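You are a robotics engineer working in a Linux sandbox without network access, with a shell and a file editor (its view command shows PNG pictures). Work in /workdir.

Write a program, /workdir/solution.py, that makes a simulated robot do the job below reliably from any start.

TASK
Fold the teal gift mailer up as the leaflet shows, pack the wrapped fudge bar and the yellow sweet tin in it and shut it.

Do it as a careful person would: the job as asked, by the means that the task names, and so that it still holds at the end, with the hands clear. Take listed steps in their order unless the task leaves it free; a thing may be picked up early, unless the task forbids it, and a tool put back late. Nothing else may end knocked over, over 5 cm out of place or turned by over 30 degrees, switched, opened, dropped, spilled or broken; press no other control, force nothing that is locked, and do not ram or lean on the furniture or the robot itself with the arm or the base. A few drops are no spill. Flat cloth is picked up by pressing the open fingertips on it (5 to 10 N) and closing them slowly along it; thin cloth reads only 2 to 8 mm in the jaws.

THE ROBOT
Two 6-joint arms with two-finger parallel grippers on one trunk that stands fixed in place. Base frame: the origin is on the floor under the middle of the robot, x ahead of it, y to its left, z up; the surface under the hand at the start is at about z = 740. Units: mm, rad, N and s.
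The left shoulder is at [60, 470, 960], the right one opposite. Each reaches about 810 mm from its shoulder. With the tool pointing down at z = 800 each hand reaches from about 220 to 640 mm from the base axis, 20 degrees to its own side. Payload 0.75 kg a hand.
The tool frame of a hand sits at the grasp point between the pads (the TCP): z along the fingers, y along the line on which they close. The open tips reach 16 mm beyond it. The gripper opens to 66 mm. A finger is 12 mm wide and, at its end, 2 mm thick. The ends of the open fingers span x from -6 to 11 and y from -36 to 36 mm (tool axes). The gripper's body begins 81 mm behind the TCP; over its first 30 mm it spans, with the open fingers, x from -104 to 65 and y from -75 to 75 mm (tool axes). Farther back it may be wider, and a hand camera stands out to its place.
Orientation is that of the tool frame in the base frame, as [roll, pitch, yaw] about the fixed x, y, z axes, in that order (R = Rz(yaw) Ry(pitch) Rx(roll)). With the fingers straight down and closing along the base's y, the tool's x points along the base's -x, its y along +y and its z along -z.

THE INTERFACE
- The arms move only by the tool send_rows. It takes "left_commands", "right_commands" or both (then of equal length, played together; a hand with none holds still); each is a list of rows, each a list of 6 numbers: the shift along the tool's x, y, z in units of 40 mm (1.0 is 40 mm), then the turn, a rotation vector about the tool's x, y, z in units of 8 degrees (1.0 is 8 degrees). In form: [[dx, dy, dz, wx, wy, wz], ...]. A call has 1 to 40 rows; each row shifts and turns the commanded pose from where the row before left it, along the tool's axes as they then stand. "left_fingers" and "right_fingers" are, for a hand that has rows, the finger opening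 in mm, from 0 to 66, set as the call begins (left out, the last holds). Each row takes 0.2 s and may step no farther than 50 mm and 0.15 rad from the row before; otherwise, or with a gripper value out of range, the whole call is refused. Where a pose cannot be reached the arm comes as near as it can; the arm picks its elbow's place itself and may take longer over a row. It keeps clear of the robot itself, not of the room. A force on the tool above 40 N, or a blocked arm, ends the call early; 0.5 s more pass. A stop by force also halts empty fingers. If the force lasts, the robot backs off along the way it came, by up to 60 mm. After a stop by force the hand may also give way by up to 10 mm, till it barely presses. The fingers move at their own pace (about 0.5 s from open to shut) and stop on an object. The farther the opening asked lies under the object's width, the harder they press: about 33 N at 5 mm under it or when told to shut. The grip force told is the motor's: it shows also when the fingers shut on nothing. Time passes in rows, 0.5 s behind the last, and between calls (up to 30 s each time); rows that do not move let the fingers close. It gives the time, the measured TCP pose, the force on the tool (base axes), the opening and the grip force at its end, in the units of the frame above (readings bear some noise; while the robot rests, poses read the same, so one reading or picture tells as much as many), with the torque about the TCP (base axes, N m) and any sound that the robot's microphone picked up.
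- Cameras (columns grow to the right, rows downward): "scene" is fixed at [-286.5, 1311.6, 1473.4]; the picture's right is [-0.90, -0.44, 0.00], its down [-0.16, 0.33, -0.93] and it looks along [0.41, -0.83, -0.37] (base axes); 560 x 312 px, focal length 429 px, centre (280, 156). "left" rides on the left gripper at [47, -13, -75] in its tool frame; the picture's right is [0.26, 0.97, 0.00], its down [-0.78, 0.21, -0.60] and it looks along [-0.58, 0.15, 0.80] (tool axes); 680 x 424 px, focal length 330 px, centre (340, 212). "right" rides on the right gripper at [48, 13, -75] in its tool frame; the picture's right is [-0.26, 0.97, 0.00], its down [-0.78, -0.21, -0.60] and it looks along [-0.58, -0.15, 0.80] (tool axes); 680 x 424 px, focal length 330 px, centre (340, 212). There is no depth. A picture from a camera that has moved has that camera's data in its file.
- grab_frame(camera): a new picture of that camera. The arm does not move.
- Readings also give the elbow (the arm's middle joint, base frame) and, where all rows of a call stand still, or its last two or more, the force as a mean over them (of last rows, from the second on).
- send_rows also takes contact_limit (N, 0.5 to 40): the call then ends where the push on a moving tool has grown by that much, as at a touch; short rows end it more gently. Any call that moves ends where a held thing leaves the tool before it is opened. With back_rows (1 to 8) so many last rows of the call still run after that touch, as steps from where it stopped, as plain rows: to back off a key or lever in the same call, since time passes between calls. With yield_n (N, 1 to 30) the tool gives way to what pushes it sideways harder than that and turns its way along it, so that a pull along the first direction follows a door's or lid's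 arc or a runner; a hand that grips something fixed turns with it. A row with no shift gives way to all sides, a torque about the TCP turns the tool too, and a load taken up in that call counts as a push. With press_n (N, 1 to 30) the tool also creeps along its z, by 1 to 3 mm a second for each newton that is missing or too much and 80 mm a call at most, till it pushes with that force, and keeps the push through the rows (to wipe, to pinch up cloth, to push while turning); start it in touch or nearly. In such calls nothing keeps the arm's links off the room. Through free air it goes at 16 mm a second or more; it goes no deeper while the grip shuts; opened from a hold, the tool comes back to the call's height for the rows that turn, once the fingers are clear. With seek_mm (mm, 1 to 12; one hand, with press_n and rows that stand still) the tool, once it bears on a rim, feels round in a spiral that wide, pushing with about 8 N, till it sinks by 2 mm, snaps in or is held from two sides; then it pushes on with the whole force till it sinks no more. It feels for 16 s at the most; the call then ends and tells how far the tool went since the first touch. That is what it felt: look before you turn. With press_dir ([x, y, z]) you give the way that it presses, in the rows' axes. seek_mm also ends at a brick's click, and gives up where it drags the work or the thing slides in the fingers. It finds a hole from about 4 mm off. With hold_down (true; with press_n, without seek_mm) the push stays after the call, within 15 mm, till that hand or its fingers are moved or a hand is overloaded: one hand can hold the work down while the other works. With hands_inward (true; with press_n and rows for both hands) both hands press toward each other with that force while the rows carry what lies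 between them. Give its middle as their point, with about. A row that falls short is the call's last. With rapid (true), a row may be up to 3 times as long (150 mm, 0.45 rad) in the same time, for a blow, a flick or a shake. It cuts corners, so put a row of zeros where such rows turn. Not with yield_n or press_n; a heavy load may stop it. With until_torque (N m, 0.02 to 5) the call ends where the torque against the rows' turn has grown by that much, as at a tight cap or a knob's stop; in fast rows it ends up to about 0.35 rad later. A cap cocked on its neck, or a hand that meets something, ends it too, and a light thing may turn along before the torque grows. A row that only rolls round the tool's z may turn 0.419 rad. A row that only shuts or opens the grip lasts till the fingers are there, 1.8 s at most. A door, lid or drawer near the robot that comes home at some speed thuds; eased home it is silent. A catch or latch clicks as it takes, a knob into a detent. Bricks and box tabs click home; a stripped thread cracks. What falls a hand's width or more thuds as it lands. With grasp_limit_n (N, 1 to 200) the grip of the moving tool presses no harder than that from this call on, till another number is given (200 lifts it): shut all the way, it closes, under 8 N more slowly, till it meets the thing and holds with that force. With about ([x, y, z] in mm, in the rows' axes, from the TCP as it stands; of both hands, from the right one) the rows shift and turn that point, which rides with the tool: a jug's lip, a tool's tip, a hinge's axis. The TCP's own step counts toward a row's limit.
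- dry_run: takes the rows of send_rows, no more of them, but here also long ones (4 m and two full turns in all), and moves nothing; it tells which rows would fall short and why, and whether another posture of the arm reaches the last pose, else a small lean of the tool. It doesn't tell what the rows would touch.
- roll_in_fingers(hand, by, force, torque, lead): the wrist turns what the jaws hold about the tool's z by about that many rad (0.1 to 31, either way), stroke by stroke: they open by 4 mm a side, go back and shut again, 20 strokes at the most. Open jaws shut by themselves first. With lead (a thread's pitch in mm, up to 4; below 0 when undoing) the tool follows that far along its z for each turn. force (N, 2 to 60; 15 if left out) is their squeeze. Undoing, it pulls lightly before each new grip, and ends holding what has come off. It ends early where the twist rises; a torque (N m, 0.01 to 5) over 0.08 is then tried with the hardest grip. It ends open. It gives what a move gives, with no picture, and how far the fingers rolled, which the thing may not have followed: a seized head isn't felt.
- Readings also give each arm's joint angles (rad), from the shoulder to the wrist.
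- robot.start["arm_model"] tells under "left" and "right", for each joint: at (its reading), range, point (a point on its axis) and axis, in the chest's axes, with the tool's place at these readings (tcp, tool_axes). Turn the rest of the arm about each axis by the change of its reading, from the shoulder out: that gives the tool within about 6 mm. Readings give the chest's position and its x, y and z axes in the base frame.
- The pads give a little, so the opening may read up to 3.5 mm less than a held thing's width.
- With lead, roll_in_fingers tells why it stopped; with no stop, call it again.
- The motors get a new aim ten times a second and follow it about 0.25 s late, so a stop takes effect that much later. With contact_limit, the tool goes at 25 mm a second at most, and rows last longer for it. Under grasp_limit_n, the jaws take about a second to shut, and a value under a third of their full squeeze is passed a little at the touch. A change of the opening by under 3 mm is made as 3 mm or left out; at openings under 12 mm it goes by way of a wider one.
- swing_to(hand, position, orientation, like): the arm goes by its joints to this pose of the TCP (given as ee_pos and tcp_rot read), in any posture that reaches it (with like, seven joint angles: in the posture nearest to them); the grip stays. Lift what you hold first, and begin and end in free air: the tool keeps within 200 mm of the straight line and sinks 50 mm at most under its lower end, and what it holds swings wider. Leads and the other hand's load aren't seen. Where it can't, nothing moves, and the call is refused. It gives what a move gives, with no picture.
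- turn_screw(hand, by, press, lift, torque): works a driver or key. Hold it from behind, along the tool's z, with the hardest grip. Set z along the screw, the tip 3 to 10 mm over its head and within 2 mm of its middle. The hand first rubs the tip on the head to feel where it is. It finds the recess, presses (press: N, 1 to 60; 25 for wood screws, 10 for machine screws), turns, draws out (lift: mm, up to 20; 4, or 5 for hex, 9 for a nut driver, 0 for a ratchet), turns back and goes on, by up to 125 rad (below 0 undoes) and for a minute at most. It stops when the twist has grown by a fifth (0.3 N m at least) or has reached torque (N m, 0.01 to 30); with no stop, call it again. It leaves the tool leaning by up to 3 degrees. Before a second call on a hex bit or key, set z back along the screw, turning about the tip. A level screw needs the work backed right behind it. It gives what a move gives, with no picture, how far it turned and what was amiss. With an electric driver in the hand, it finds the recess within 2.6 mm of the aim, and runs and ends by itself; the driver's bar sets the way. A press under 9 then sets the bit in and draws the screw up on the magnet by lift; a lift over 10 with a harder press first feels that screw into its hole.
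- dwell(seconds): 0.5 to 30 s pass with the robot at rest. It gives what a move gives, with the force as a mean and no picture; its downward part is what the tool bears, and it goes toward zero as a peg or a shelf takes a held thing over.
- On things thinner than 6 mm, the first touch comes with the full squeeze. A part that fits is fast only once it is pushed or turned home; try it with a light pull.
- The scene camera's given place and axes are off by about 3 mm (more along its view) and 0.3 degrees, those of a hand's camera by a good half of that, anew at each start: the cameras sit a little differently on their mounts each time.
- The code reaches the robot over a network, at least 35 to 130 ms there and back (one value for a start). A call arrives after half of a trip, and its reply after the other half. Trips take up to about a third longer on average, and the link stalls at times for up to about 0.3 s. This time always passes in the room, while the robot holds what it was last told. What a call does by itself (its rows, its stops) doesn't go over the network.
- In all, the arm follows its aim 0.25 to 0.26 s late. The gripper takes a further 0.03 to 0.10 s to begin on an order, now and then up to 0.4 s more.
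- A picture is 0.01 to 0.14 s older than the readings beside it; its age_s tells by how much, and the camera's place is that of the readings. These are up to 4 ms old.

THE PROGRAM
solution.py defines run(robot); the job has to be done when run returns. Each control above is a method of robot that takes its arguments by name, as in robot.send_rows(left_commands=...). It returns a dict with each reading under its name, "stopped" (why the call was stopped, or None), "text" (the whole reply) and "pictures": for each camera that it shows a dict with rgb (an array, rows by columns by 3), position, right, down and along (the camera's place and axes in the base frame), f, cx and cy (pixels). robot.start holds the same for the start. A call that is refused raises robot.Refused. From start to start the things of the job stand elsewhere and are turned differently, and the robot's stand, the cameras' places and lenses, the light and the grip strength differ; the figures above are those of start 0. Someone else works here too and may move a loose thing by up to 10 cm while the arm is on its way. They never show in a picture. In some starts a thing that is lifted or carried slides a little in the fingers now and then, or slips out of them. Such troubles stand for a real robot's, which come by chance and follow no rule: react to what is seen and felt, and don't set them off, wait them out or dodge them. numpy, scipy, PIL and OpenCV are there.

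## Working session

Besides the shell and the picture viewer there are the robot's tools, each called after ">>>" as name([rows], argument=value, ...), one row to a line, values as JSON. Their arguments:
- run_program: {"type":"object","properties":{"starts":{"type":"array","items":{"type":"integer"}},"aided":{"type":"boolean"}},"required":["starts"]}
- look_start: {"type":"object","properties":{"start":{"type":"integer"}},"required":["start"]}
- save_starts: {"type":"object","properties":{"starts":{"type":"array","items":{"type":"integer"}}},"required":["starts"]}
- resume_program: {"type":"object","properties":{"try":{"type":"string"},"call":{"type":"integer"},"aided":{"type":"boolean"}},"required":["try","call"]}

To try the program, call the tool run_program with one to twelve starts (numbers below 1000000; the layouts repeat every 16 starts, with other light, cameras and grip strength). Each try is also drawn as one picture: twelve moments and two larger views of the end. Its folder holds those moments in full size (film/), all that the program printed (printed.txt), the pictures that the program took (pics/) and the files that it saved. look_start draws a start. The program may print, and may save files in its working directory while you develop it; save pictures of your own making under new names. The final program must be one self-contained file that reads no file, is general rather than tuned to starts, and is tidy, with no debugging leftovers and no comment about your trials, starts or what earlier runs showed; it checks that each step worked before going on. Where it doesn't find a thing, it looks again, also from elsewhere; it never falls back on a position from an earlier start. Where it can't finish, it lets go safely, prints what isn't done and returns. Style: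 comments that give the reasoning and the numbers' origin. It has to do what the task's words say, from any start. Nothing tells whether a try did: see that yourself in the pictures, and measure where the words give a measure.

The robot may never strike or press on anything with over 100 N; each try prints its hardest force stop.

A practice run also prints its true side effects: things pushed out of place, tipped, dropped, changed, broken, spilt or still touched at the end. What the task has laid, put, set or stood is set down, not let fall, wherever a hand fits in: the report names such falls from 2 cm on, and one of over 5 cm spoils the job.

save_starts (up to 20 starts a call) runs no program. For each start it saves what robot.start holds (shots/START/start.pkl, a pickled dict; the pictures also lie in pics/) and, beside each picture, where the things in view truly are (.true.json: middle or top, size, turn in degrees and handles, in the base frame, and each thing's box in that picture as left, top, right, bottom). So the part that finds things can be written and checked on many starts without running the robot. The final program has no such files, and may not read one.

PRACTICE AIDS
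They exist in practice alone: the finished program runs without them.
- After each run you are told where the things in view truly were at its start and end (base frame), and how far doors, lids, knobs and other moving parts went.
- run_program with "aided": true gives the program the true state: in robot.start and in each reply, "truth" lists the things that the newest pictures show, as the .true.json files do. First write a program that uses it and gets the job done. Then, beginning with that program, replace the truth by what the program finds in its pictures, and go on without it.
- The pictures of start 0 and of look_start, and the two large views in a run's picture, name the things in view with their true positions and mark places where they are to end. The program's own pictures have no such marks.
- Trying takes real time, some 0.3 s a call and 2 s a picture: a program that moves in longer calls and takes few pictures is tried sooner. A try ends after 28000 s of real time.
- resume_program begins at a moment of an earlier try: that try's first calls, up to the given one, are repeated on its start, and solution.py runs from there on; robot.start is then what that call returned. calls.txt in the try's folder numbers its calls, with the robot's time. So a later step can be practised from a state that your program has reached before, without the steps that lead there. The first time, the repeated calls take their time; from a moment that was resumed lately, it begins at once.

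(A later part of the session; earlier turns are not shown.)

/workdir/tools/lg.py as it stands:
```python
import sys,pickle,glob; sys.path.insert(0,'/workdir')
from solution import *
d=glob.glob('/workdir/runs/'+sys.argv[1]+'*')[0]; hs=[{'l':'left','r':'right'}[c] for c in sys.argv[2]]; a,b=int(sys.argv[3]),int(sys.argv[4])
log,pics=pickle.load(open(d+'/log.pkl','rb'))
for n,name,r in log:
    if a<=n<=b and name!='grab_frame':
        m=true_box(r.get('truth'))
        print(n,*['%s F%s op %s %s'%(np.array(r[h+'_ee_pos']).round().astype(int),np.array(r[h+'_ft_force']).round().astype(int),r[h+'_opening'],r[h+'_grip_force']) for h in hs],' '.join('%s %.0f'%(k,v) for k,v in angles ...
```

```bash
cd /workdir && python3 tools/lg.py 032 lr 154 161 | cut -c1-220
```

```text
154 [540 111 866] F[ 5 -2 -6] op 0.0 22.9 [ 481 -122  810] F[ 7  5 -5] op 0.0 25.5 FW 11 rBE -9 TF 15 BW 84 423,-37,70 t0
155 [330 228 921] F[ 7 -3  0] op 0.0 23.3 [ 482 -122  810] F[ 8  4 -4] op 0.0 25.4 FW 11 rBE -9 BW 84 TF 15 423,-37,70 t0
156 [356  15 824] F[-3  8  4] op 0.0 22.8 [ 332 -130  830] F[2 1 1] op 66.0 0.0 lW 2 lBE -9 LID 2 BW 100 FW 11 TF 15 rBE -9 416,-56,82 t0
157 [354  16 762] F[-3  7  5] op 0.0 23.4 [ 331 -130  830] F[3 0 1] op 66.0 0.0 lBE -7 BW 95 FW 11 LID 2 TF 15 rBE -9 414,-65,88 t0
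158 [354  18 751] F[ 2 -3 19] op 0.0 22.9 [ 331 -130  830] F[2 0 2] op 66.0 0.1 lBE -7 BW 89 FW 11 TF 15 rBE -9 415,-69,90 t0
159 [354  18 751] F[ 2 -2 20] op 0.0 22.9 [ 333 -126  785] F[-4 -5  8] op 65.8 0.1 lBE -7 BW 86 FW 8 rBE -9 TF 15 415,-69,90 t3
160 [354  18 751] F[ 3 -2 20] op 0.0 22.9 [ 333 -126  783] F[-6 -4  9] op 65.5 0.0 lBE -7 BW 85 FW 8 rBE -9 416,-69,90 t8
161 [354  18 751] F[ 2 -2 20] op 0.0 22.7 [ 342 -105  784] F[-6 -4  4] op 66.0 0.2 lBE -7 BW 92 FW 8 rBE -9 TF 15 420,-57,96 t0
```

View /workdir/runs/032_start13/film.png

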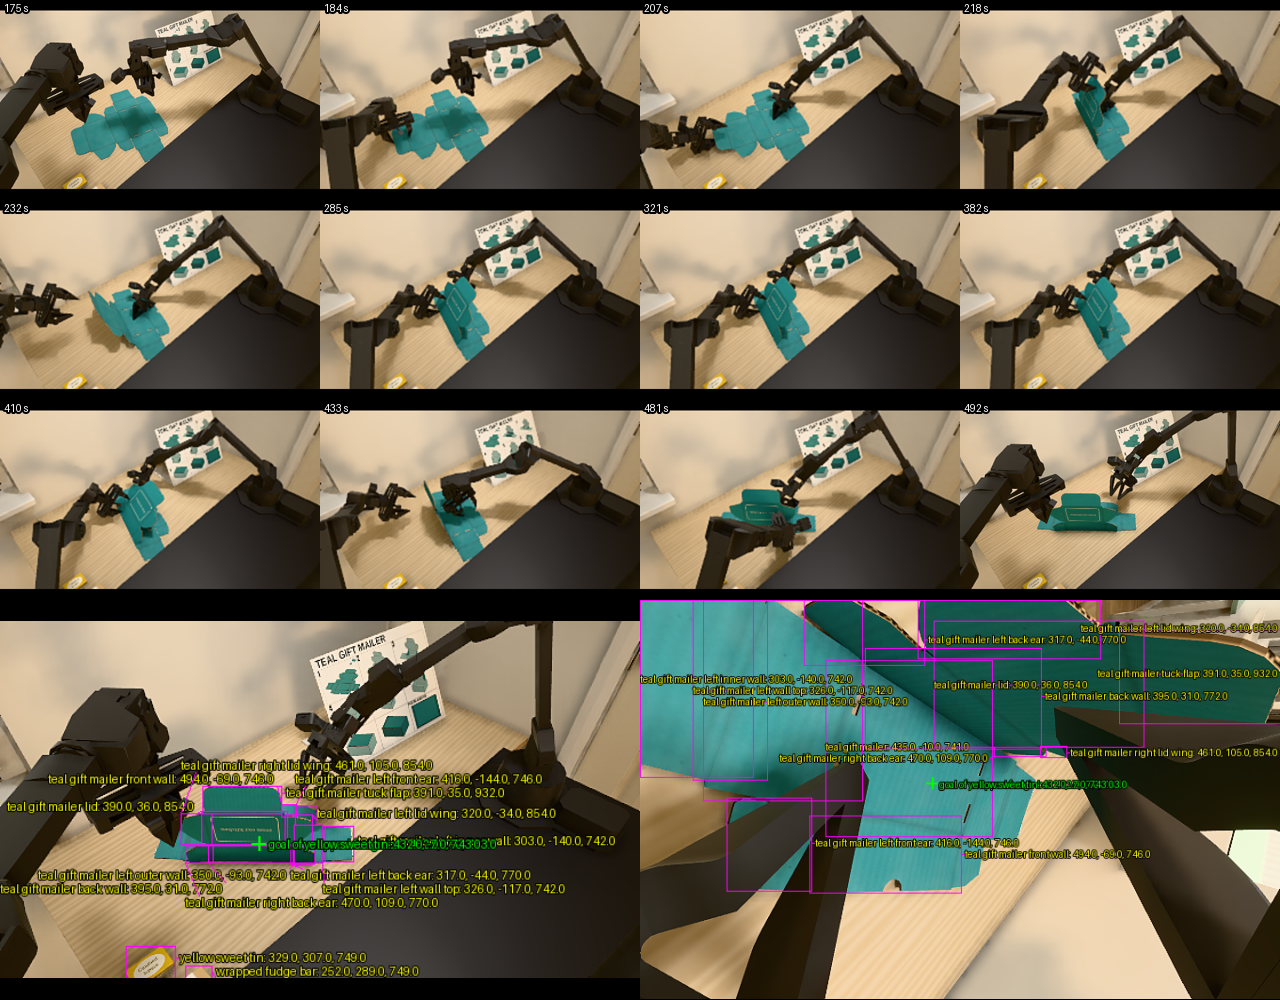

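```bash
cd /workdir && ls . src exp tools && cat src/a_base.py src/b_motion.py
```

```text
.:
bak
build.py
exp
m.sh
pics
runs
shots
solution.py
src
start0
tools
v

exp:
e1.py
e10.py
e11.py
e12.py
e13.py
e14.py
e15.py
e2.py
e3.py
e4.py
e5.py
e6.py
e7.py
e8.py
e9.py
lib.py

src:
a_base.py
b_motion.py
c_blank.py
d_survey.py
dev.py
e_model.py
g_work.py

tools:
c1.py
c2.py
c3.py
c4.py
c5.py
clash.py
f1.py
f2.py
f3.py
f4.py
f5.py
fit0.py
geo.py
k1.py
kin.py
lg.py
mock.py
mont.py
s1.py
t1.py
t2.py
tab.py
import cv2
import numpy as np
from scipy import ndimage as ndi
from scipy.optimize import least_squares
from scipy.spatial.transform import Rotation

TABLE = 740.0                        # height of the work top, from the task sheet
UP = np.array([0.0, 0.0, 1.0])
DOWN = np.diag([-1.0, 1.0, -1.0])    # fingers straight down, closing along the base's y
TIP = np.array([3.3, 0.0, 16.0])     # middle of the two fingertip edges in the tool frame
JOINTS = [0, 1, 3, 4, 5, 6]          # the third of the seven readings is a dummy


class Failed(Exception):
    """A step that could not be brought to its end."""


def vec(*a):
    return np.array(a, float)


def unit(v):
    return np.asarray(v, float) / np.linalg.norm(v)


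def rot(w):
    """Rotation matrix of a rotation vector."""
    t = np.sqrt(w[0] * w[0] + w[1] * w[1] + w[2] * w[2])
    if t < 1e-12:
        return np.eye(3)
    x, y, z = w[0] / t, w[1] / t, w[2] / t
    k = np.array([[0, -z, y], [z, 0, -x], [-y, x, 0]])
    return np.eye(3) + np.sin(t) * k + (1 - np.cos(t)) * k @ k


def rotvec(m):
    return Rotation.from_matrix(m).as_rotvec()


def rx(deg):
    return rot((np.radians(deg), 0, 0))


def ry(deg):
    return rot((0, np.radians(deg), 0))


def rz(deg):
    return rot((0, 0, np.radians(deg)))


def sind(deg):
    return np.sin(np.radians(deg))


def cosd(deg):
    return np.cos(np.radians(deg))


class Pose:
    """A rigid frame: origin p and axes R (columns)."""

    def __init__(self, p, R):
        self.p, self.R = np.array(p, float), np.array(R, float)

    def __matmul__(self, other):
        if isinstance(other, Pose):
            return Pose(self.R @ other.p + self.p, self.R @ other.R)
        return np.asarray(other, float) @ self.R.T + self.p

    def inv(self):
        return Pose(-self.R.T @ self.p, self.R.T)

    def moved(self, d):
        return Pose(self.p + d, self.R)

    def toward(self, other, u):
        return Pose(self.p + (other.p - self.p) * u, self.R @ rot(rotvec(self.R.T @ other.R) * u))

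    def gap(self, other):
        """Distance in mm and angle in rad to another pose."""
        return np.linalg.norm(other.p - self.p), np.linalg.norm(rotvec(self.R.T @ other.R))

    def yaw(self):
        return np.degrees(np.arctan2(self.R[1, 0], self.R[0, 0]))


def flat(x, y, yaw):
    """A frame that lies on the work top."""
    return Pose((x, y, TABLE), rz(yaw))


class Chain:
    """Kinematics of one arm, from robot.start["arm_model"]."""

    def __init__(self, start, name):
        m = start["arm_model"][name]
        chest = Pose(start["chest position"], np.array(start["chest axes"]).T)
        self.at = np.array(m["at"])[JOINTS]
        self.range = np.array(m["range"])[JOINTS]
        self.point = chest @ np.array(m["point"])[JOINTS]
        self.axis = np.array([unit(chest.R @ a) for a in np.array(m["axis"])[JOINTS]])
        axes = Rotation.from_matrix(np.array(m["tool_axes"]).T).as_matrix()
        self.tool = chest @ Pose(m["tcp"], axes)

    def links(self, q):
        """Tool pose, and a point on and the direction of each joint's axis."""
        R, t, points, axes = np.eye(3), np.zeros(3), [], []
        for point, axis, turn in zip(self.point, self.axis, q - self.at):
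            points.append(R @ point + t)
            axes.append(R @ axis)
            step = rot(axis * turn)
            t = R @ (point - step @ point) + t
            R = R @ step
        return Pose(t, R) @ self.tool, np.array(points), np.array(axes)

    def fk(self, q):
        return self.links(q)[0]

    def ik(self, goal, q):
        """Joint angles nearest to q for a tool pose, and what is left of the error (mm)."""
        q = np.array(q, float)
        for _ in range(40):
            tool, points, axes = self.links(q)
            err = np.r_[goal.p - tool.p, 200 * rotvec(goal.R @ tool.R.T)]
            if np.linalg.norm(err) < 0.05:
                break
            jac = np.vstack([np.cross(axes, tool.p - points).T, 200 * axes.T])
            step = np.linalg.solve(jac.T @ jac + 25 * np.eye(6), jac.T @ err)
            q = np.clip(q + step * min(1, 0.3 / np.abs(step).max()), *self.range.T)
        return q, np.linalg.norm(err)

    def gravity(self, q):
        """Rough gravity torque at each joint (N m); link masses typical of such an arm."""
        tool, pts, axes = self.links(q)
        mass = vec(0.8, 0.35, 0.4, 0.2, 0.7)
        middle = np.vstack([(pts[1:5] + pts[2:6]) / 2, tool @ (-8, 0, -95)])
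        out = np.zeros(6)
        for j in range(1, 6):
            lever = (mass[j - 1:, None] * (middle[j - 1:] - pts[j])).sum(0) / 1000
            out[j] = np.cross(lever, -9.81 * UP) @ axes[j]
        return out


# ---------------------------------------------------------------- moving the arms

STIFFNESS = vec(90, 265, 240, 40, 95, 20)     # N m/rad of each joint: reported torque over its lag


class Hand:
    """One arm: its calibration, its commanded pose and its soft joints.

    All poses outside this class are true poses of the fingertips' middle (TIP).
    """

    def __init__(self, start, name):
        self.name, self.side = name, 1 if name == "left" else -1
        self.chain = Chain(start, name)
        self.zero = np.zeros(6)              # true joint angle minus its reading
        self.shift = np.zeros(3)             # error of the arm's foot
        self.q = self.chain.at.copy()
        self.read(start)
        self.command = self.reading
        pic = start["pictures"][name]
        self.mount0 = self.reading.inv() @ camera_pose(pic)
        self.mount = self.mount0             # camera in the tool frame
        # A joint rests short of its command by sag + friction, both growing with its
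        # load (rad, and rad per N m); starting values, refined in learn().
        self.sag, self.sag_load = np.zeros(6), vec(0, -2.3, -3.0, -8.0, -4.0, 0) / 1000
        self.friction = vec(5.0, 3.0, 2.0, 3.0, 2.0, 5.0) / 1000
        self.friction_load = vec(0, 1.2, 1.4, 0, 0, 0) / 1000
        self.way = np.zeros(6)               # the side of its friction each joint stands on
        self.aim = self.q.copy()             # the joint readings last aimed at

    def read(self, reply):
        n = self.name
        self.reading = Pose(reply[n + "_ee_pos"], Rotation.from_euler("xyz", reply[n + "_tcp_rot"]).as_matrix())
        self.q = self.chain.ik(self.reading, np.array(reply[n + "_joint angles"])[JOINTS])[0]
        self.opening = reply[n + "_opening"]
        self.force = np.array(reply[n + "_ft_force"])

    def tool(self, q=None):
        return self.chain.fk((self.q if q is None else q) + self.zero).moved(self.shift)

    def tip(self, q=None):
        tool = self.tool(q)
        return Pose(tool @ TIP, tool.R)

    def goal(self):
        return self.tip(self.aim)

    def camera(self, q=None):
        return self.tool(q) @ self.mount

    def joints_for(self, tip, near):
        q, err = self.chain.ik(Pose(tip @ -TIP - self.shift, tip.R), near + self.zero)
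        return q - self.zero, err

    def solve(self, tip):
        """Joint readings for a pose, in the usual posture: elbow up, wrist bent downward."""
        wrist = tip @ (0, 0, -216) - self.chain.point[1]
        waist = -self.side * np.arctan2(wrist[1], wrist[0])
        seed = vec(waist, 0.4, 1.2, 0, 1.5, 0)
        start = self.chain.fk(seed)
        roll = (start.R.T @ tip.R)[:2, 0]
        seed[5] = np.arctan2(roll[1], roll[0]) * np.sign(start.R[:, 2] @ self.chain.links(seed)[2][5])
        return self.joints_for(tip, seed)

    def arc(self, tip, lowest=0):
        """Poses on the way to tip that turn each joint evenly, kept above a height."""
        q, err = self.solve(tip)
        if err > 3:
            raise Failed("the %s hand cannot reach %s" % (self.name, np.round(tip.p)))
        count = int(np.abs(q - self.aim).max() / 0.08) + 2
        poses = [self.tip(self.aim + (q - self.aim) * u) for u in np.linspace(0, 1, count)[1:-1]]
        return [p.moved(UP * max(0, lowest - p.p[2])) for p in poses] + [tip]

    def loaded(self, tip, force, point=None):
        """Where to send the fingertips so that, held up at tip, they push with this force (at a point)."""
        q = self.joints_for(tip, self.aim)[0]
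        _, points, axes = self.chain.links(q + self.zero)
        return self.tip(q + np.cross(axes, (tip.p if point is None else point) - self.shift - points) @ force / 1000 / STIFFNESS)

    def lag(self, q, way):
        load = self.chain.gravity(q)
        return self.sag + self.sag_load * load + way * (self.friction + self.friction_load * np.abs(load))

    def rows(self, path):
        """Rows that take the fingertips through a list of poses, leading each joint by its lag."""
        qs, q = [], self.aim
        for pose in path:
            q, err = self.joints_for(pose, q)
            if err > 3:
                raise Failed("the %s hand cannot reach %s" % (self.name, np.round(pose.p)))
            qs.append(q)
        rows, last = [], self.aim
        for q in qs:
            # the lead changes sides over 2 mrad of travel, so that a resting joint is not shaken
            self.way = np.clip(self.way + (q - last) / 0.001, -1, 1)
            last = q
            target = self.chain.fk(q + self.lag(q, self.way))
            step = self.command.inv() @ target
            turn = rotvec(step.R)
            scale = min(1, 48 / max(np.linalg.norm(step.p), 1e-6), 0.145 / max(np.linalg.norm(turn), 1e-6))
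            rows.append([float(v) for v in np.r_[step.p / 40, turn / np.radians(8)] * scale])
            self.command = self.command @ Pose(step.p * scale, rot(turn * scale))
        self.aim = last
        return rows

    def learn(self, gain=0.8):
        """After a move through free air, what is left of the error is sag."""
        if np.abs(self.aim - self.q).max() < 0.15 and np.linalg.norm(self.force) < 18:
            self.sag += gain * np.clip(self.aim - self.q, -0.02, 0.02)

    def error(self):
        return self.tip().p - self.goal().p


def camera_pose(pic):
    axes = np.array([pic["right"], pic["down"], pic["along"]]).T
    return Pose(pic["position"], Rotation.from_matrix(axes).as_matrix())


def efforts(hand, keys):
    """Running length of a list of key poses, in mm; a radian of the tool or of a joint counts as 250."""
    q, out = hand.aim, [0.0]
    for a, b in zip(keys, keys[1:]):
        new = hand.joints_for(b, q)[0]
        shift, turn = a.gap(b)
        out.append(out[-1] + max(shift, 250 * turn, 250 * np.abs(new - q).max(), 1e-3))
        q = new
    return np.array(out)


def sample(keys, effort, count):
    """count poses along a list of key poses, evenly spaced in effort, without the first."""
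    out = []
    for e in np.linspace(0, effort[-1], count + 1)[1:]:
        i = min(np.searchsorted(effort, e), len(keys) - 1)
        out.append(keys[i - 1].toward(keys[i], (e - effort[i - 1]) / (effort[i] - effort[i - 1])))
    return out


class Rig:
    """Both arms and the cameras."""

    def __init__(self, robot):
        self.robot = robot
        self.left, self.right = Hand(robot.start, "left"), Hand(robot.start, "right")
        self.hands = (self.left, self.right)
        self.reply = robot.start

    def other(self, hand):
        return self.left if hand is self.right else self.right

    def take(self, reply):
        self.reply = reply
        for hand in self.hands:
            hand.read(reply)
        return reply

    def move(self, paths, speed=150, fingers=None, free=False, rest=0, **options):
        """Take hands along their key poses ({hand: [pose, ...]}), together, at speed mm/s.

        With free, the hands touch nothing, so what they lag by is learned as sag.
        Returns False if a force ended the move early.
        """
        keys = {h: [h.goal()] + ([p] if isinstance(p, Pose) else list(p)) for h, p in paths.items()}
        effort = {h: efforts(h, ks) for h, ks in keys.items()}
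        count = int(np.ceil(max(e[-1] for e in effort.values()) / (0.2 * min(speed, 170))))
        poses = {h: sample(ks, effort[h], count) + [ks[-1]] * rest for h, ks in keys.items()}
        for first in range(0, count + rest, 40):
            args = {h.name + "_commands": h.rows(p[first:first + 40]) for h, p in poses.items()}
            args.update({h.name + "_fingers": float(w) for h, w in (fingers or {}).items()})
            reply = self.take(self.robot.send_rows(**args, **options))
            if reply["stopped"]:
                self.stopped(paths)
                return False
        for hand in paths:
            if free is True or (free and hand in free):
                hand.learn()
        return True

    def stopped(self, hands):
        """After a stop the robot takes the measured pose as its command."""
        for hand in hands:
            hand.command, hand.aim, hand.way = hand.reading, hand.q.copy(), np.zeros(6)

    def settle(self, hands, within=1.2, tries=3):
        """Bring hands in free air to within so many mm of their goal."""
        for _ in range(tries):
            off = [h for h in hands if np.linalg.norm(h.error()) > within]
            if not off:
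                return
            paths = {h: h.goal() for h in off}
            for hand in off:
                hand.aim = hand.q.copy()
            self.move(paths, 40, free=True)

    def place(self, paths, speed=150, fingers=None, within=1.2):
        """Move through free air and end exactly."""
        done = self.move(paths, speed, fingers, free=True, rest=1)
        if done:
            self.settle(list(paths), within)
        return done

    def grip(self, fingers, rows=4, **options):
        self.move({h: h.goal() for h in fingers}, fingers=fingers, rest=rows - 1, **options)

    def look(self, hand):
        """A picture from a hand's camera, with the joint readings it was taken at."""
        pic = dict(self.robot.grab_frame(camera=hand.name)["pictures"][hand.name])
        reading = camera_pose(pic) @ hand.mount0.inv()
        pic.update(hand=hand, q=hand.chain.ik(reading, hand.q)[0], opening=hand.opening)
        return pic
```

```bash
cd /workdir && cat src/e_model.py src/g_work.py src/dev.py
```

```text
# ---------------------------------------------------------------- the mailer as hinged panels

WALL, SIDE, EAR = 53.5, 88.3, 85.0       # creases of front and back wall (x), side walls and ears (y)
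HEIGHT = 60.7                            # from the floor's crease to the next one


def make_panels():
    """name: (parent, a point of the crease, the direction away from it, outline), all on the flat blank."""
    def whole(half):
        return half + [(x, -y) for x, y in half[::-1]]

    panels = {
        "floor": (None, (0, 0), (1, 0), whole([(WALL, SIDE), (-WALL, SIDE)])),
        "front": ("floor", (-WALL, 0), (-1, 0), whole([(-WALL, EAR), (-114.2, EAR), (-114.2, 10), (-107, 7), (-104, 1)])),
        "back": ("floor", (WALL, 0), (1, 0), whole([(114.2, EAR), (WALL, EAR)])),
        "lid": ("back", (114.2, 0), (1, 0), whole([(217.7, 76.7), (114.2, 76.7)])),
        "tuck": ("lid", (217.7, 0), (1, 0), whole([(272, 50), (270.3, 58), (265.6, 65.1), (258.4, 69.8), (250, 71.5), (217.7, 71.5)])),
    }
    ear = [(56.5, EAR), (112, EAR), (111, 109), (97.5, 133), (60, 133), (56.5, 129)]
    sides = {
        "outer": ("floor", SIDE, [(-54.3, SIDE), (54.3, SIDE), (54.3, 149.3), (-54.3, 149.3)]),
        "top": ("outer", 149.3, [(-50.3, 149.3), (50.3, 149.3), (50.3, 156.1), (-50.3, 156.1)]),
        "inner": ("top", 156.1, [(-50.3, 156.1), (50.3, 156.1), (48, 215), (-48, 215)]),
        "front ear": ("front", EAR, [(-x, y) for x, y in ear]),
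        "back ear": ("back", EAR, ear),
        "wing": ("lid", 76.7, [(117.5, 76.7), (211.5, 76.7), (194, 128), (161.5, 128), (150, 120.5), (140, 113),
                               (130, 103), (122, 91), (118, 80)]),
    }
    for side in (1, -1):
        for name, (parent, crease, outline) in sides.items():
            panels[name, side] = (parent if parent in panels else (parent, side), (0, side * crease), (0, side),
                                  [(x, side * y) for x, y in outline])
    return {name: (parent, vec(*point, CARD / 2), vec(*out, 0), np.array([(x, y, CARD / 2) for x, y in outline]))
            for name, (parent, point, out, outline) in panels.items()}


PANELS = make_panels()


class Mailer:
    """Where the mailer stands, and how far each panel is folded up from its parent (degrees)."""

    def __init__(self, pose, angles=None):
        self.pose = pose
        self.angles = {name: 0.0 for name in PANELS if name != "floor"}
        self.angles.update(angles or {})

    def folded(self, angles):
        return Mailer(self.pose, {**self.angles, **angles})

    def frame(self, name):
        """The pose that takes a panel's points on the flat blank to where they are now."""
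        parent, crease, out, _ = PANELS[name]
        if parent is None:
            return self.pose
        turn = rot(np.cross(out, UP) * np.radians(self.angles[name]))
        return self.frame(parent) @ Pose(crease - turn @ crease, turn)

    def on(self, name, radius, along=0.0, off=0.0):
        """A point of a panel: so far from its crease, along the crease's x or y, and off its outer face."""
        _, crease, out, _ = PANELS[name]
        return self.frame(name) @ (crease + out * radius + np.abs(np.cross(out, UP)) * along - UP * (off + CARD / 2))


# ---------------------------------------------------------------- basic moves on the mailer

def leaning(azimuth, tilt, roll=0):
    """Tool axes of a hand that leans by tilt toward an azimuth.

    With roll 0 the fingers are abreast and the camera is below; with roll +-90 one lies over the other.
    """
    return rz(azimuth - 180) @ ry(-tilt) @ DOWN @ rz(roll)


def stacked(azimuth, tilt, camera=180):
    """One finger over the other, with the camera toward an azimuth. Also the lower finger's sign."""
    roll = 90 if sind(camera - azimuth) * (leaning(0, 0, 90)[1, 0]) > 0 else -90
    return leaning(azimuth, tilt, roll), int(np.sign(leaning(0, 0, roll)[0, 1]))


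def finger_at(point, R, sign, opening):
    """The pose that puts the tip of one finger (sign: its side along the tool's y) at a point."""
    return Pose(np.asarray(point, float) - R[:, 1] * sign * opening / 2, R)


def steps(first, last, size=5):
    return np.linspace(first, last, int(np.ceil(abs(last - first) / size)) + 1)


def travel(rig, poses, lowest=850, fingers=None):
    """Through free air to {hand: pose}."""
    rig.move({h: h.arc(p, lowest) for h, p in poses.items()}, 170, fingers, free=True, rest=1)


def press(rig, poses, force=12.0):
    """Come straight down on the card at {hand: pose} and lean on it."""
    rig.place({h: p.moved(UP * 8) for h, p in poses.items()}, 100, fingers={h: 0 for h in poses}, within=2)
    rig.move({h: [p, h.loaded(p, -UP * force)] for h, p in poses.items()}, 25)


def let_go(rig, hands, rise=40):
    """Take the load off first, so that the card isn't dragged."""
    rig.move({h: [h.tip(), h.tip().moved(UP * 10), h.tip().moved(UP * rise)] for h in hands}, 60)


def curl(rig, hand, box, name, length, along, angle=32, weight=22, squeeze=12, camera=180):
    """Bend a flat panel up: one finger stands behind its crease, the other squeezes its edge, and the hand rocks."""
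    _, _, out, _ = PANELS[name]
    out = box.pose.R @ out
    azimuth = np.degrees(np.arctan2(out[1], out[0]))
    span = min(length + 7, 66)
    edge = box.pose @ (Mailer(flat(0, 0, 0)).on(name, length - 2, along) - UP * TABLE)
    foot = edge - out * span + UP * CARD
    R, outer = stacked(azimuth, 4.5, camera)
    start = finger_at(edge + out * 7, R, outer, span)

    def rocked(tilt, force):
        R = stacked(azimuth, tilt, camera)[0]
        return hand.loaded(finger_at(foot, R, -outer, span), -UP * force, foot)

    travel(rig, {hand: start.moved(UP * 60)}, TABLE + 80, {hand: span})
    rig.place({hand: start.moved(UP * 6)}, 80)
    # The outer finger comes down on the table and nudges the blank, so it is sure to lie against the edge.
    rig.move({hand: [start, start.moved(-out * 8), hand.loaded(finger_at(edge, stacked(azimuth, 2.5, camera)[0], outer, span), -UP * weight)]}, 25)
    say(rig, 'down', box.pose, [hand])
    rig.move({hand: rocked(2, weight)}, fingers={hand: span - 12}, rest=3, grasp_limit_n=squeeze)
    width = hand.opening
    rig.move({hand: [rocked(a, weight) for a in steps(2, -angle)[1:]]}, 60, rest=3)
    say(rig, 'curled', box.pose, [hand]); print(width, hand.opening, rig.reply[hand.name + '_grip_force'], end=' ')
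    held = hand.opening > span - 9
    rig.move({hand: rocked(-angle, 3)}, fingers={hand: 66}, rest=2, grasp_limit_n=200)
    let_go(rig, [hand], 50)
    say(rig, 'free', box.pose, [hand])
    return held


def sweep(box, name, keys, azimuth, opening=0, camera=180):
    """Poses that keep the lower fingertip on a panel's outer face, through (angle, radius, along, tilt) keys."""
    poses = []
    for a, b in zip(np.array(keys, float), np.array(keys[1:], float)):
        for u in np.linspace(0, 1, int(abs(b[0] - a[0]) / 5) + 2)[1:]:
            angle, radius, along, tilt = a + (b - a) * u
            R, lower = stacked(azimuth, tilt, camera)
            poses.append(finger_at(box.folded({name: angle}).on(name, radius, along, 0 if opening else 1), R, lower, opening))
    return poses


def raise_back(rig, box):
    left, right = rig.hands
    yaw = box.pose.yaw()
    hold = Pose(box.pose @ (15, 0, CARD), stacked(-88, 48)[0])
    R, lower = stacked(88, 60)
    start = finger_at(box.pose @ (280, 10, 4.5), R, lower, 66)
    travel(rig, {right: hold.moved(UP * 60), left: start.moved(UP * 50)}, TABLE + 100, {left: 66, right: 0})
    press(rig, {right: hold}, 16)
    rig.place({left: start}, 80)
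    rig.move({left: [finger_at(box.pose @ p, R, lower, 66) for p in ((266, 10, 4.5), (240, 10, 10))]}, 40)
    say(rig, 'under', box.pose, [left, right])
    keys = [(3, 186, 10, 60), (15, 188, 10, 60), (30, 190, 10, 58), (50, 192, 10, 55), (75, 194, 10, 50), (100, 195, 10, 45), (112, 195, 10, 45)]
    for a, b in zip(keys, keys[1:]):
        rig.move({left: sweep(box, "back", [a, b], 88, 66)}, 60); say(rig, str(b), box.pose, [left])
    dwell(rig, 10)
    rig.move({left: sweep(box, "back", [keys[-1], keys[-2], keys[-3], (45, 200, 10, 55), (40, 240, 10, 55)], 88, 66)}, 100)
    say(rig, 'off', box.pose, [left, right])
    let_go(rig, [right], 30)


def felt_angle(hand, box, name, opening, sign):
    """The angle of a panel whose outer face touches this fingertip."""
    _, crease, out, _ = PANELS[name]
    tip = hand.tip() @ (0, sign * opening / 2, 0)
    d = box.folded({name: 0}).frame(name).inv() @ tip - crease
    return np.degrees(np.arctan2(d[2], d @ out) + (CARD / 2 + (0 if opening else 1)) / np.hypot(d[2], d @ out))


def overfold(rig, hand, holder, box, name, key, azimuth, opening=0, goal=144):
    """Push a panel on from key till it is felt to be at its goal; the soft arms give way by up to 25 degrees."""
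    lower, held, key = stacked(azimuth, key[3])[1], holder.tip().p, list(key)
    for _ in range(4):
        shifted = Mailer(box.pose.moved((holder.tip().p - held) * (1, 1, 0)), box.angles)
        short = goal - felt_angle(hand, shifted, name, opening, lower)
        say(rig, 'short %.0f' % short, box.pose, [hand, holder])
        if short < 1.5 or key[0] >= goal + 25:
            break
        last, key = key, [min(key[0] + short + 2, goal + 25)] + key[1:]
        rig.move({hand: sweep(box, name, [last, key], azimuth, opening)}, 40, rest=1)
    dwell(rig, 2)
    return key


def crease_back(rig, box):
    left, right = rig.hands
    yaw = box.pose.yaw()
    hold = Pose(box.pose @ (-50, -80, CARD), leaning(yaw - 140, 45, 105))
    keys = [(35, 200, -40, 70), (40, 140, -50, 70), (60, 125, -55, 70), (80, 80, -55, 65), (100, 50, -55, 55), (135, 50, -55, 45)]
    travel(rig, {right: hold.moved(UP * 50), left: sweep(box, "back", keys[:1] * 2, 88)[0]}, TABLE + 50, {left: 0, right: 0})
    press(rig, {right: hold}, 20)
    rig.move({left: sweep(box, "back", keys, 88)}, 70)
    key = overfold(rig, left, right, box, "back", keys[-1], 88)
    rig.move({left: sweep(box, "back", [key, (90, 48, -55, 55), (25, 110, -55, 55)], 88)}, 80)
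    say(rig, 'off', box.pose, [left, right])
    let_go(rig, [left, right], 60)
    say(rig, 'back', box.pose, [left])


def raise_front(rig, box):
    left, right = rig.hands
    yaw = box.pose.yaw()
    hold = Pose(box.pose @ (18, 75, CARD), leaning(yaw + 90, 40, 90))
    azimuth = -85
    R, lower = stacked(azimuth, 60)
    start = finger_at(box.pose @ (-122, 45, 4.5), R, lower, 66)
    travel(rig, {left: hold.moved(UP * 70), right: start.moved(UP * 50)}, TABLE + 100, {left: 0, right: 66})
    press(rig, {left: hold}, 20)
    rig.place({right: start}, 80)
    rig.move({right: [finger_at(box.pose @ p, R, lower, 66) for p in ((-108, 45, 4.5), (-98, 45, 8))]}, 40)
    keys = [(10, 45, 45, 60), (30, 47, 45, 60), (60, 48, 45, 60), (90, 48, 45, 55), (135, 48, 45, 50)]
    for a, b in zip(keys, keys[1:]):
        say(rig, str(a), box.pose, [left, right])
        rig.move({right: sweep(box, "front", [a, b], azimuth, 66)}, 50)
    key = overfold(rig, right, left, box, "front", keys[-1], azimuth, 66)
    rig.move({right: sweep(box, "front", [key, (90, 50, 45, 50), (50, 70, 45, 50)], azimuth, 66)}, 80)
    let_go(rig, [left, right], 70)
    say(rig, 'front', box.pose, [right])


def front_grip(hand, box, lean=25, along=40, depth=35):
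    """The pose that pinches the standing front wall from above, leaning to the hand's own side."""
    wall = box.frame("front")
    # On the flat blank the fingers would lie level, pointing at the crease.
    R = wall.R @ ry(-90) @ rz(90 * hand.side) @ DOWN @ ry(lean)
    return Pose(box.on("front", HEIGHT - depth, hand.side * along, -CARD / 2), R)


def take_front(rig, hand, box, lean=25):
    grip = front_grip(hand, box, lean)
    above = grip.moved(-grip.R[:, 2] * 60)
    travel(rig, {hand: above}, TABLE + 100, {hand: 34})
    rig.place({hand: grip}, 80)
    rig.grip({hand: 0}, 4)
    return box.pose.inv() @ grip


def drop_front(rig, hand):
    rig.grip({hand: 30}, 3)
    rig.move({hand: hand.goal().moved(-hand.goal().R[:, 2] * 60)}, 100, free=True)


def turn_box(rig, hand, box, goal):
    grip = take_front(rig, hand, box)
    say(rig, 'gripped', box.pose, [hand]); print(hand.opening)
    rig.place({hand: [box.pose.toward(goal, u).moved(UP * 2) @ grip for u in np.linspace(0, 1, 12)] + [goal @ grip]}, 100)
    box.pose = goal
    say(rig, 'turned', box.pose, [hand])
    return grip


# ======== development harness
import pickle, copy, os
MOCK = False
np.set_printoptions(suppress=True, linewidth=200, precision=1)
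SHORT = {'front wall':'FW','back wall':'BW','lid':'LID','tuck flap':'TF','outer wall':'O','wall top':'T','inner wall':'I','front ear':'FE','back ear':'BE','lid wing':'W'}
ORDER = 'FW BW LID TF lO lT lI lFE lBE lW rO rT rI rFE rBE rW'.split()
class Spy:
    """counts calls, keeps the state after each for resuming, logs the truth"""
    def __init__(s, robot, n=0):
        s.robot, s.start, s.Refused, s.n, s.states, s.rig, s.truth, s.log, s.pics = robot, robot.start, robot.Refused, n, {}, None, robot.start.get('truth'), [], []
    def __getattr__(s, name):
        f = getattr(s.robot, name)
        def call(**k):
            r = f(**k); s.n += 1
            if r.get('truth'): s.truth = r['truth']
            if r.get('stopped'): print('   STOP', s.n, r['stopped'][:150])
            for line in r['text'].splitlines():
                if 'sound' in line or 'heard' in line or 'short' in line: print('   ', s.n, line[:200])
            s.log.append((s.n, name, dict({a: b for a, b in r.items() if a not in ('pictures', 'text')}, cmd={h.name: (h.command.p, h.command.R, h.aim.copy(), h.way.copy(), h.sag.copy()) for h in s.rig.hands})))
            if name == 'grab_frame': s.pics.append((s.n, k['camera'], {a: b for a, b in r['pictures'][k['camera']].items()}, s.truth))
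            return r
        return call
def angles(truth):
    out = {}
    for t in truth or []:
        if 'now' in t:
            n = t['name'].replace('teal gift mailer ', ''); p = ''
            if n.startswith(('left', 'right')): p, n = n[0], n.split(' ', 1)[1]
            out[p + SHORT[n]] = t['now']
    return out
def true_box(truth):
    m = [t for t in truth or [] if t['name'] == 'teal gift mailer']
    return m[0] if m else None
def say(rig, tag='', box=None, hands=()):
    s = rig.robot; a = angles(s.truth); m = true_box(s.truth)
    line = '%d %s' % (s.n, tag)
    for h in hands: line += ' %s%s e%s' % (h.name[0], (box.inv() @ h.tip().p).round().astype(int), (box.R.T @ h.error()).round().astype(int))
    line += ' | ' + ' '.join('%s %.0f' % (k, a[k]) for k in ORDER if k in a and abs(a[k]) > .5)
    if m: line += ' | %d,%d,%d' % (m['centre'][0], m['centre'][1], m['yaw'] + 90) + (' tilt %s' % m['tilt'] if m['tilt'] else '')
    print(line)
KEYS = {'FW':'front','BW':'back','LID':'lid','TF':'tuck'}
for _p,_s in (('l',1),('r',-1)):
    for _k,_n in (('O','outer'),('T','top'),('I','inner'),('FE','front ear'),('BE','back ear'),('W','wing')): KEYS[_p+_k]=(_n,_s)
ALONG = {'front ear':-84,'back ear':84,'wing':166}
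def short(n):
    n = n.replace('teal gift mailer ', ''); p = ''
    if n.startswith(('left', 'right')): p, n = n[0], n.split(' ', 1)[1]
    return p + SHORT[n]
def true_mailer(truth, last):
    """the true mailer in the true base frame"""
    m = last.folded({KEYS[k]: v for k, v in angles(truth).items()}); m.pose = flat(0,0,0); A=[];B=[]
    known = {KEYS[k] for k in angles(truth)} | {'floor'}
    for t in truth:
        if t['name']=='teal gift mailer': A.append((0,0)); B.append(t['centre'][:2]); yaw=t['yaw']+90
        elif 'pivot' in t:
            n=KEYS[short(t['name'])]; p=PANELS[n][0]; ok=True
            while p: ok&=p in known; p=PANELS[p][0]
            if ok: A.append(m.on(n,0,ALONG.get(n[0],0),-CARD/2)[:2]); B.append(t['pivot'][:2])
    if len(A)<3: return None
    A,B=np.array(A,float),np.array(B,float); a,b=A-A.mean(0),B-B.mean(0)
    yaw=np.degrees(np.arctan2((a[:,0]*b[:,1]-a[:,1]*b[:,0]).sum(),(a*b).sum()))
    m.pose=flat(*(B.mean(0)-rz(yaw)[:2,:2]@A.mean(0)),yaw); return m
def gauge(rig, pose):
    rig.right.gauge = pose @ true_mailer(rig.robot.truth, Mailer(pose)).pose.inv() if not MOCK else None
def cheat(rig, box):
    if MOCK: return box
    m = true_mailer(rig.robot.truth, box)
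    if m is None: print('no truth'); return box
    m.pose = rig.right.gauge @ m.pose; return m
def true_thing(rig, word):
    if MOCK: return flat(*{'fudge':(305,221,-18),'tin':(497,180,-5)}[word])
    for log in rig.robot.log[::-1]+[(0,0,rig.robot.start)]:
        for t in log[2].get('truth') or []:
            if word in t['name']: return rig.right.gauge @ flat(*t['centre'][:2], t['yaw'])
def mark(rig, name, **extra):
    s = rig.robot
    s.states[name] = copy.deepcopy(dict(n=s.n, hands=[{k: (dict(v.__dict__) if isinstance(v, (Pose, Chain)) else v) for k, v in h.__dict__.items()} for h in rig.hands], extra=extra))
    print('mark', name, s.n)
def plain(x):
    if isinstance(x, Pose): return {'__pose__': (x.p, x.R)}
    if isinstance(x, Hand): return x.name
    if isinstance(x, Mailer): return {'__mailer__': (plain(x.pose), x.angles)}
    if isinstance(x, dict): return {k: plain(v) for k, v in x.items()}
    if isinstance(x, (list, tuple)): return type(x)(plain(v) for v in x)
    return x
def unplain(x):
    if isinstance(x, dict) and '__mailer__' in x: return Mailer(unplain(x['__mailer__'][0]), x['__mailer__'][1])
    if isinstance(x, dict): return Pose(*x['__pose__']) if '__pose__' in x else {k: unplain(v) for k, v in x.items()}
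    if isinstance(x, (list, tuple)): return type(x)(unplain(v) for v in x)
    return x
def restore(robot, st):
    rig = Rig.__new__(Rig); rig.robot = Spy(robot, st['n']); hs = []
    for d in st['hands']:
        h = Hand.__new__(Hand)
        for k, v in d.items():
            if k == 'chain': c = Chain.__new__(Chain); c.__dict__.update(v); v = c
            elif isinstance(v, dict) and set(v) == {'p', 'R'}: v = Pose(v['p'], v['R'])
            setattr(h, k, v)
        hs.append(h)
    rig.left, rig.right = rig.hands = tuple(hs); rig.reply = robot.start
    return rig, st['extra']
def run(robot):
    import traceback, base64
    if STATE: rig, extra = restore(robot, unplain(pickle.loads(base64.b64decode(STATE))))
    else: rig, extra = Rig(Spy(robot)), {}
    rig.robot.rig = rig
    try: experiment(rig, **extra)
    except Exception: print(traceback.format_exc()[-900:])
    pickle.dump(plain(rig.robot.states), open('states.pkl', 'wb'))
    pickle.dump((rig.robot.log, rig.robot.pics), open('log.pkl', 'wb'))
def dwell(rig, s):
    if not MOCK: rig.take(rig.robot.dwell(seconds=s))
```

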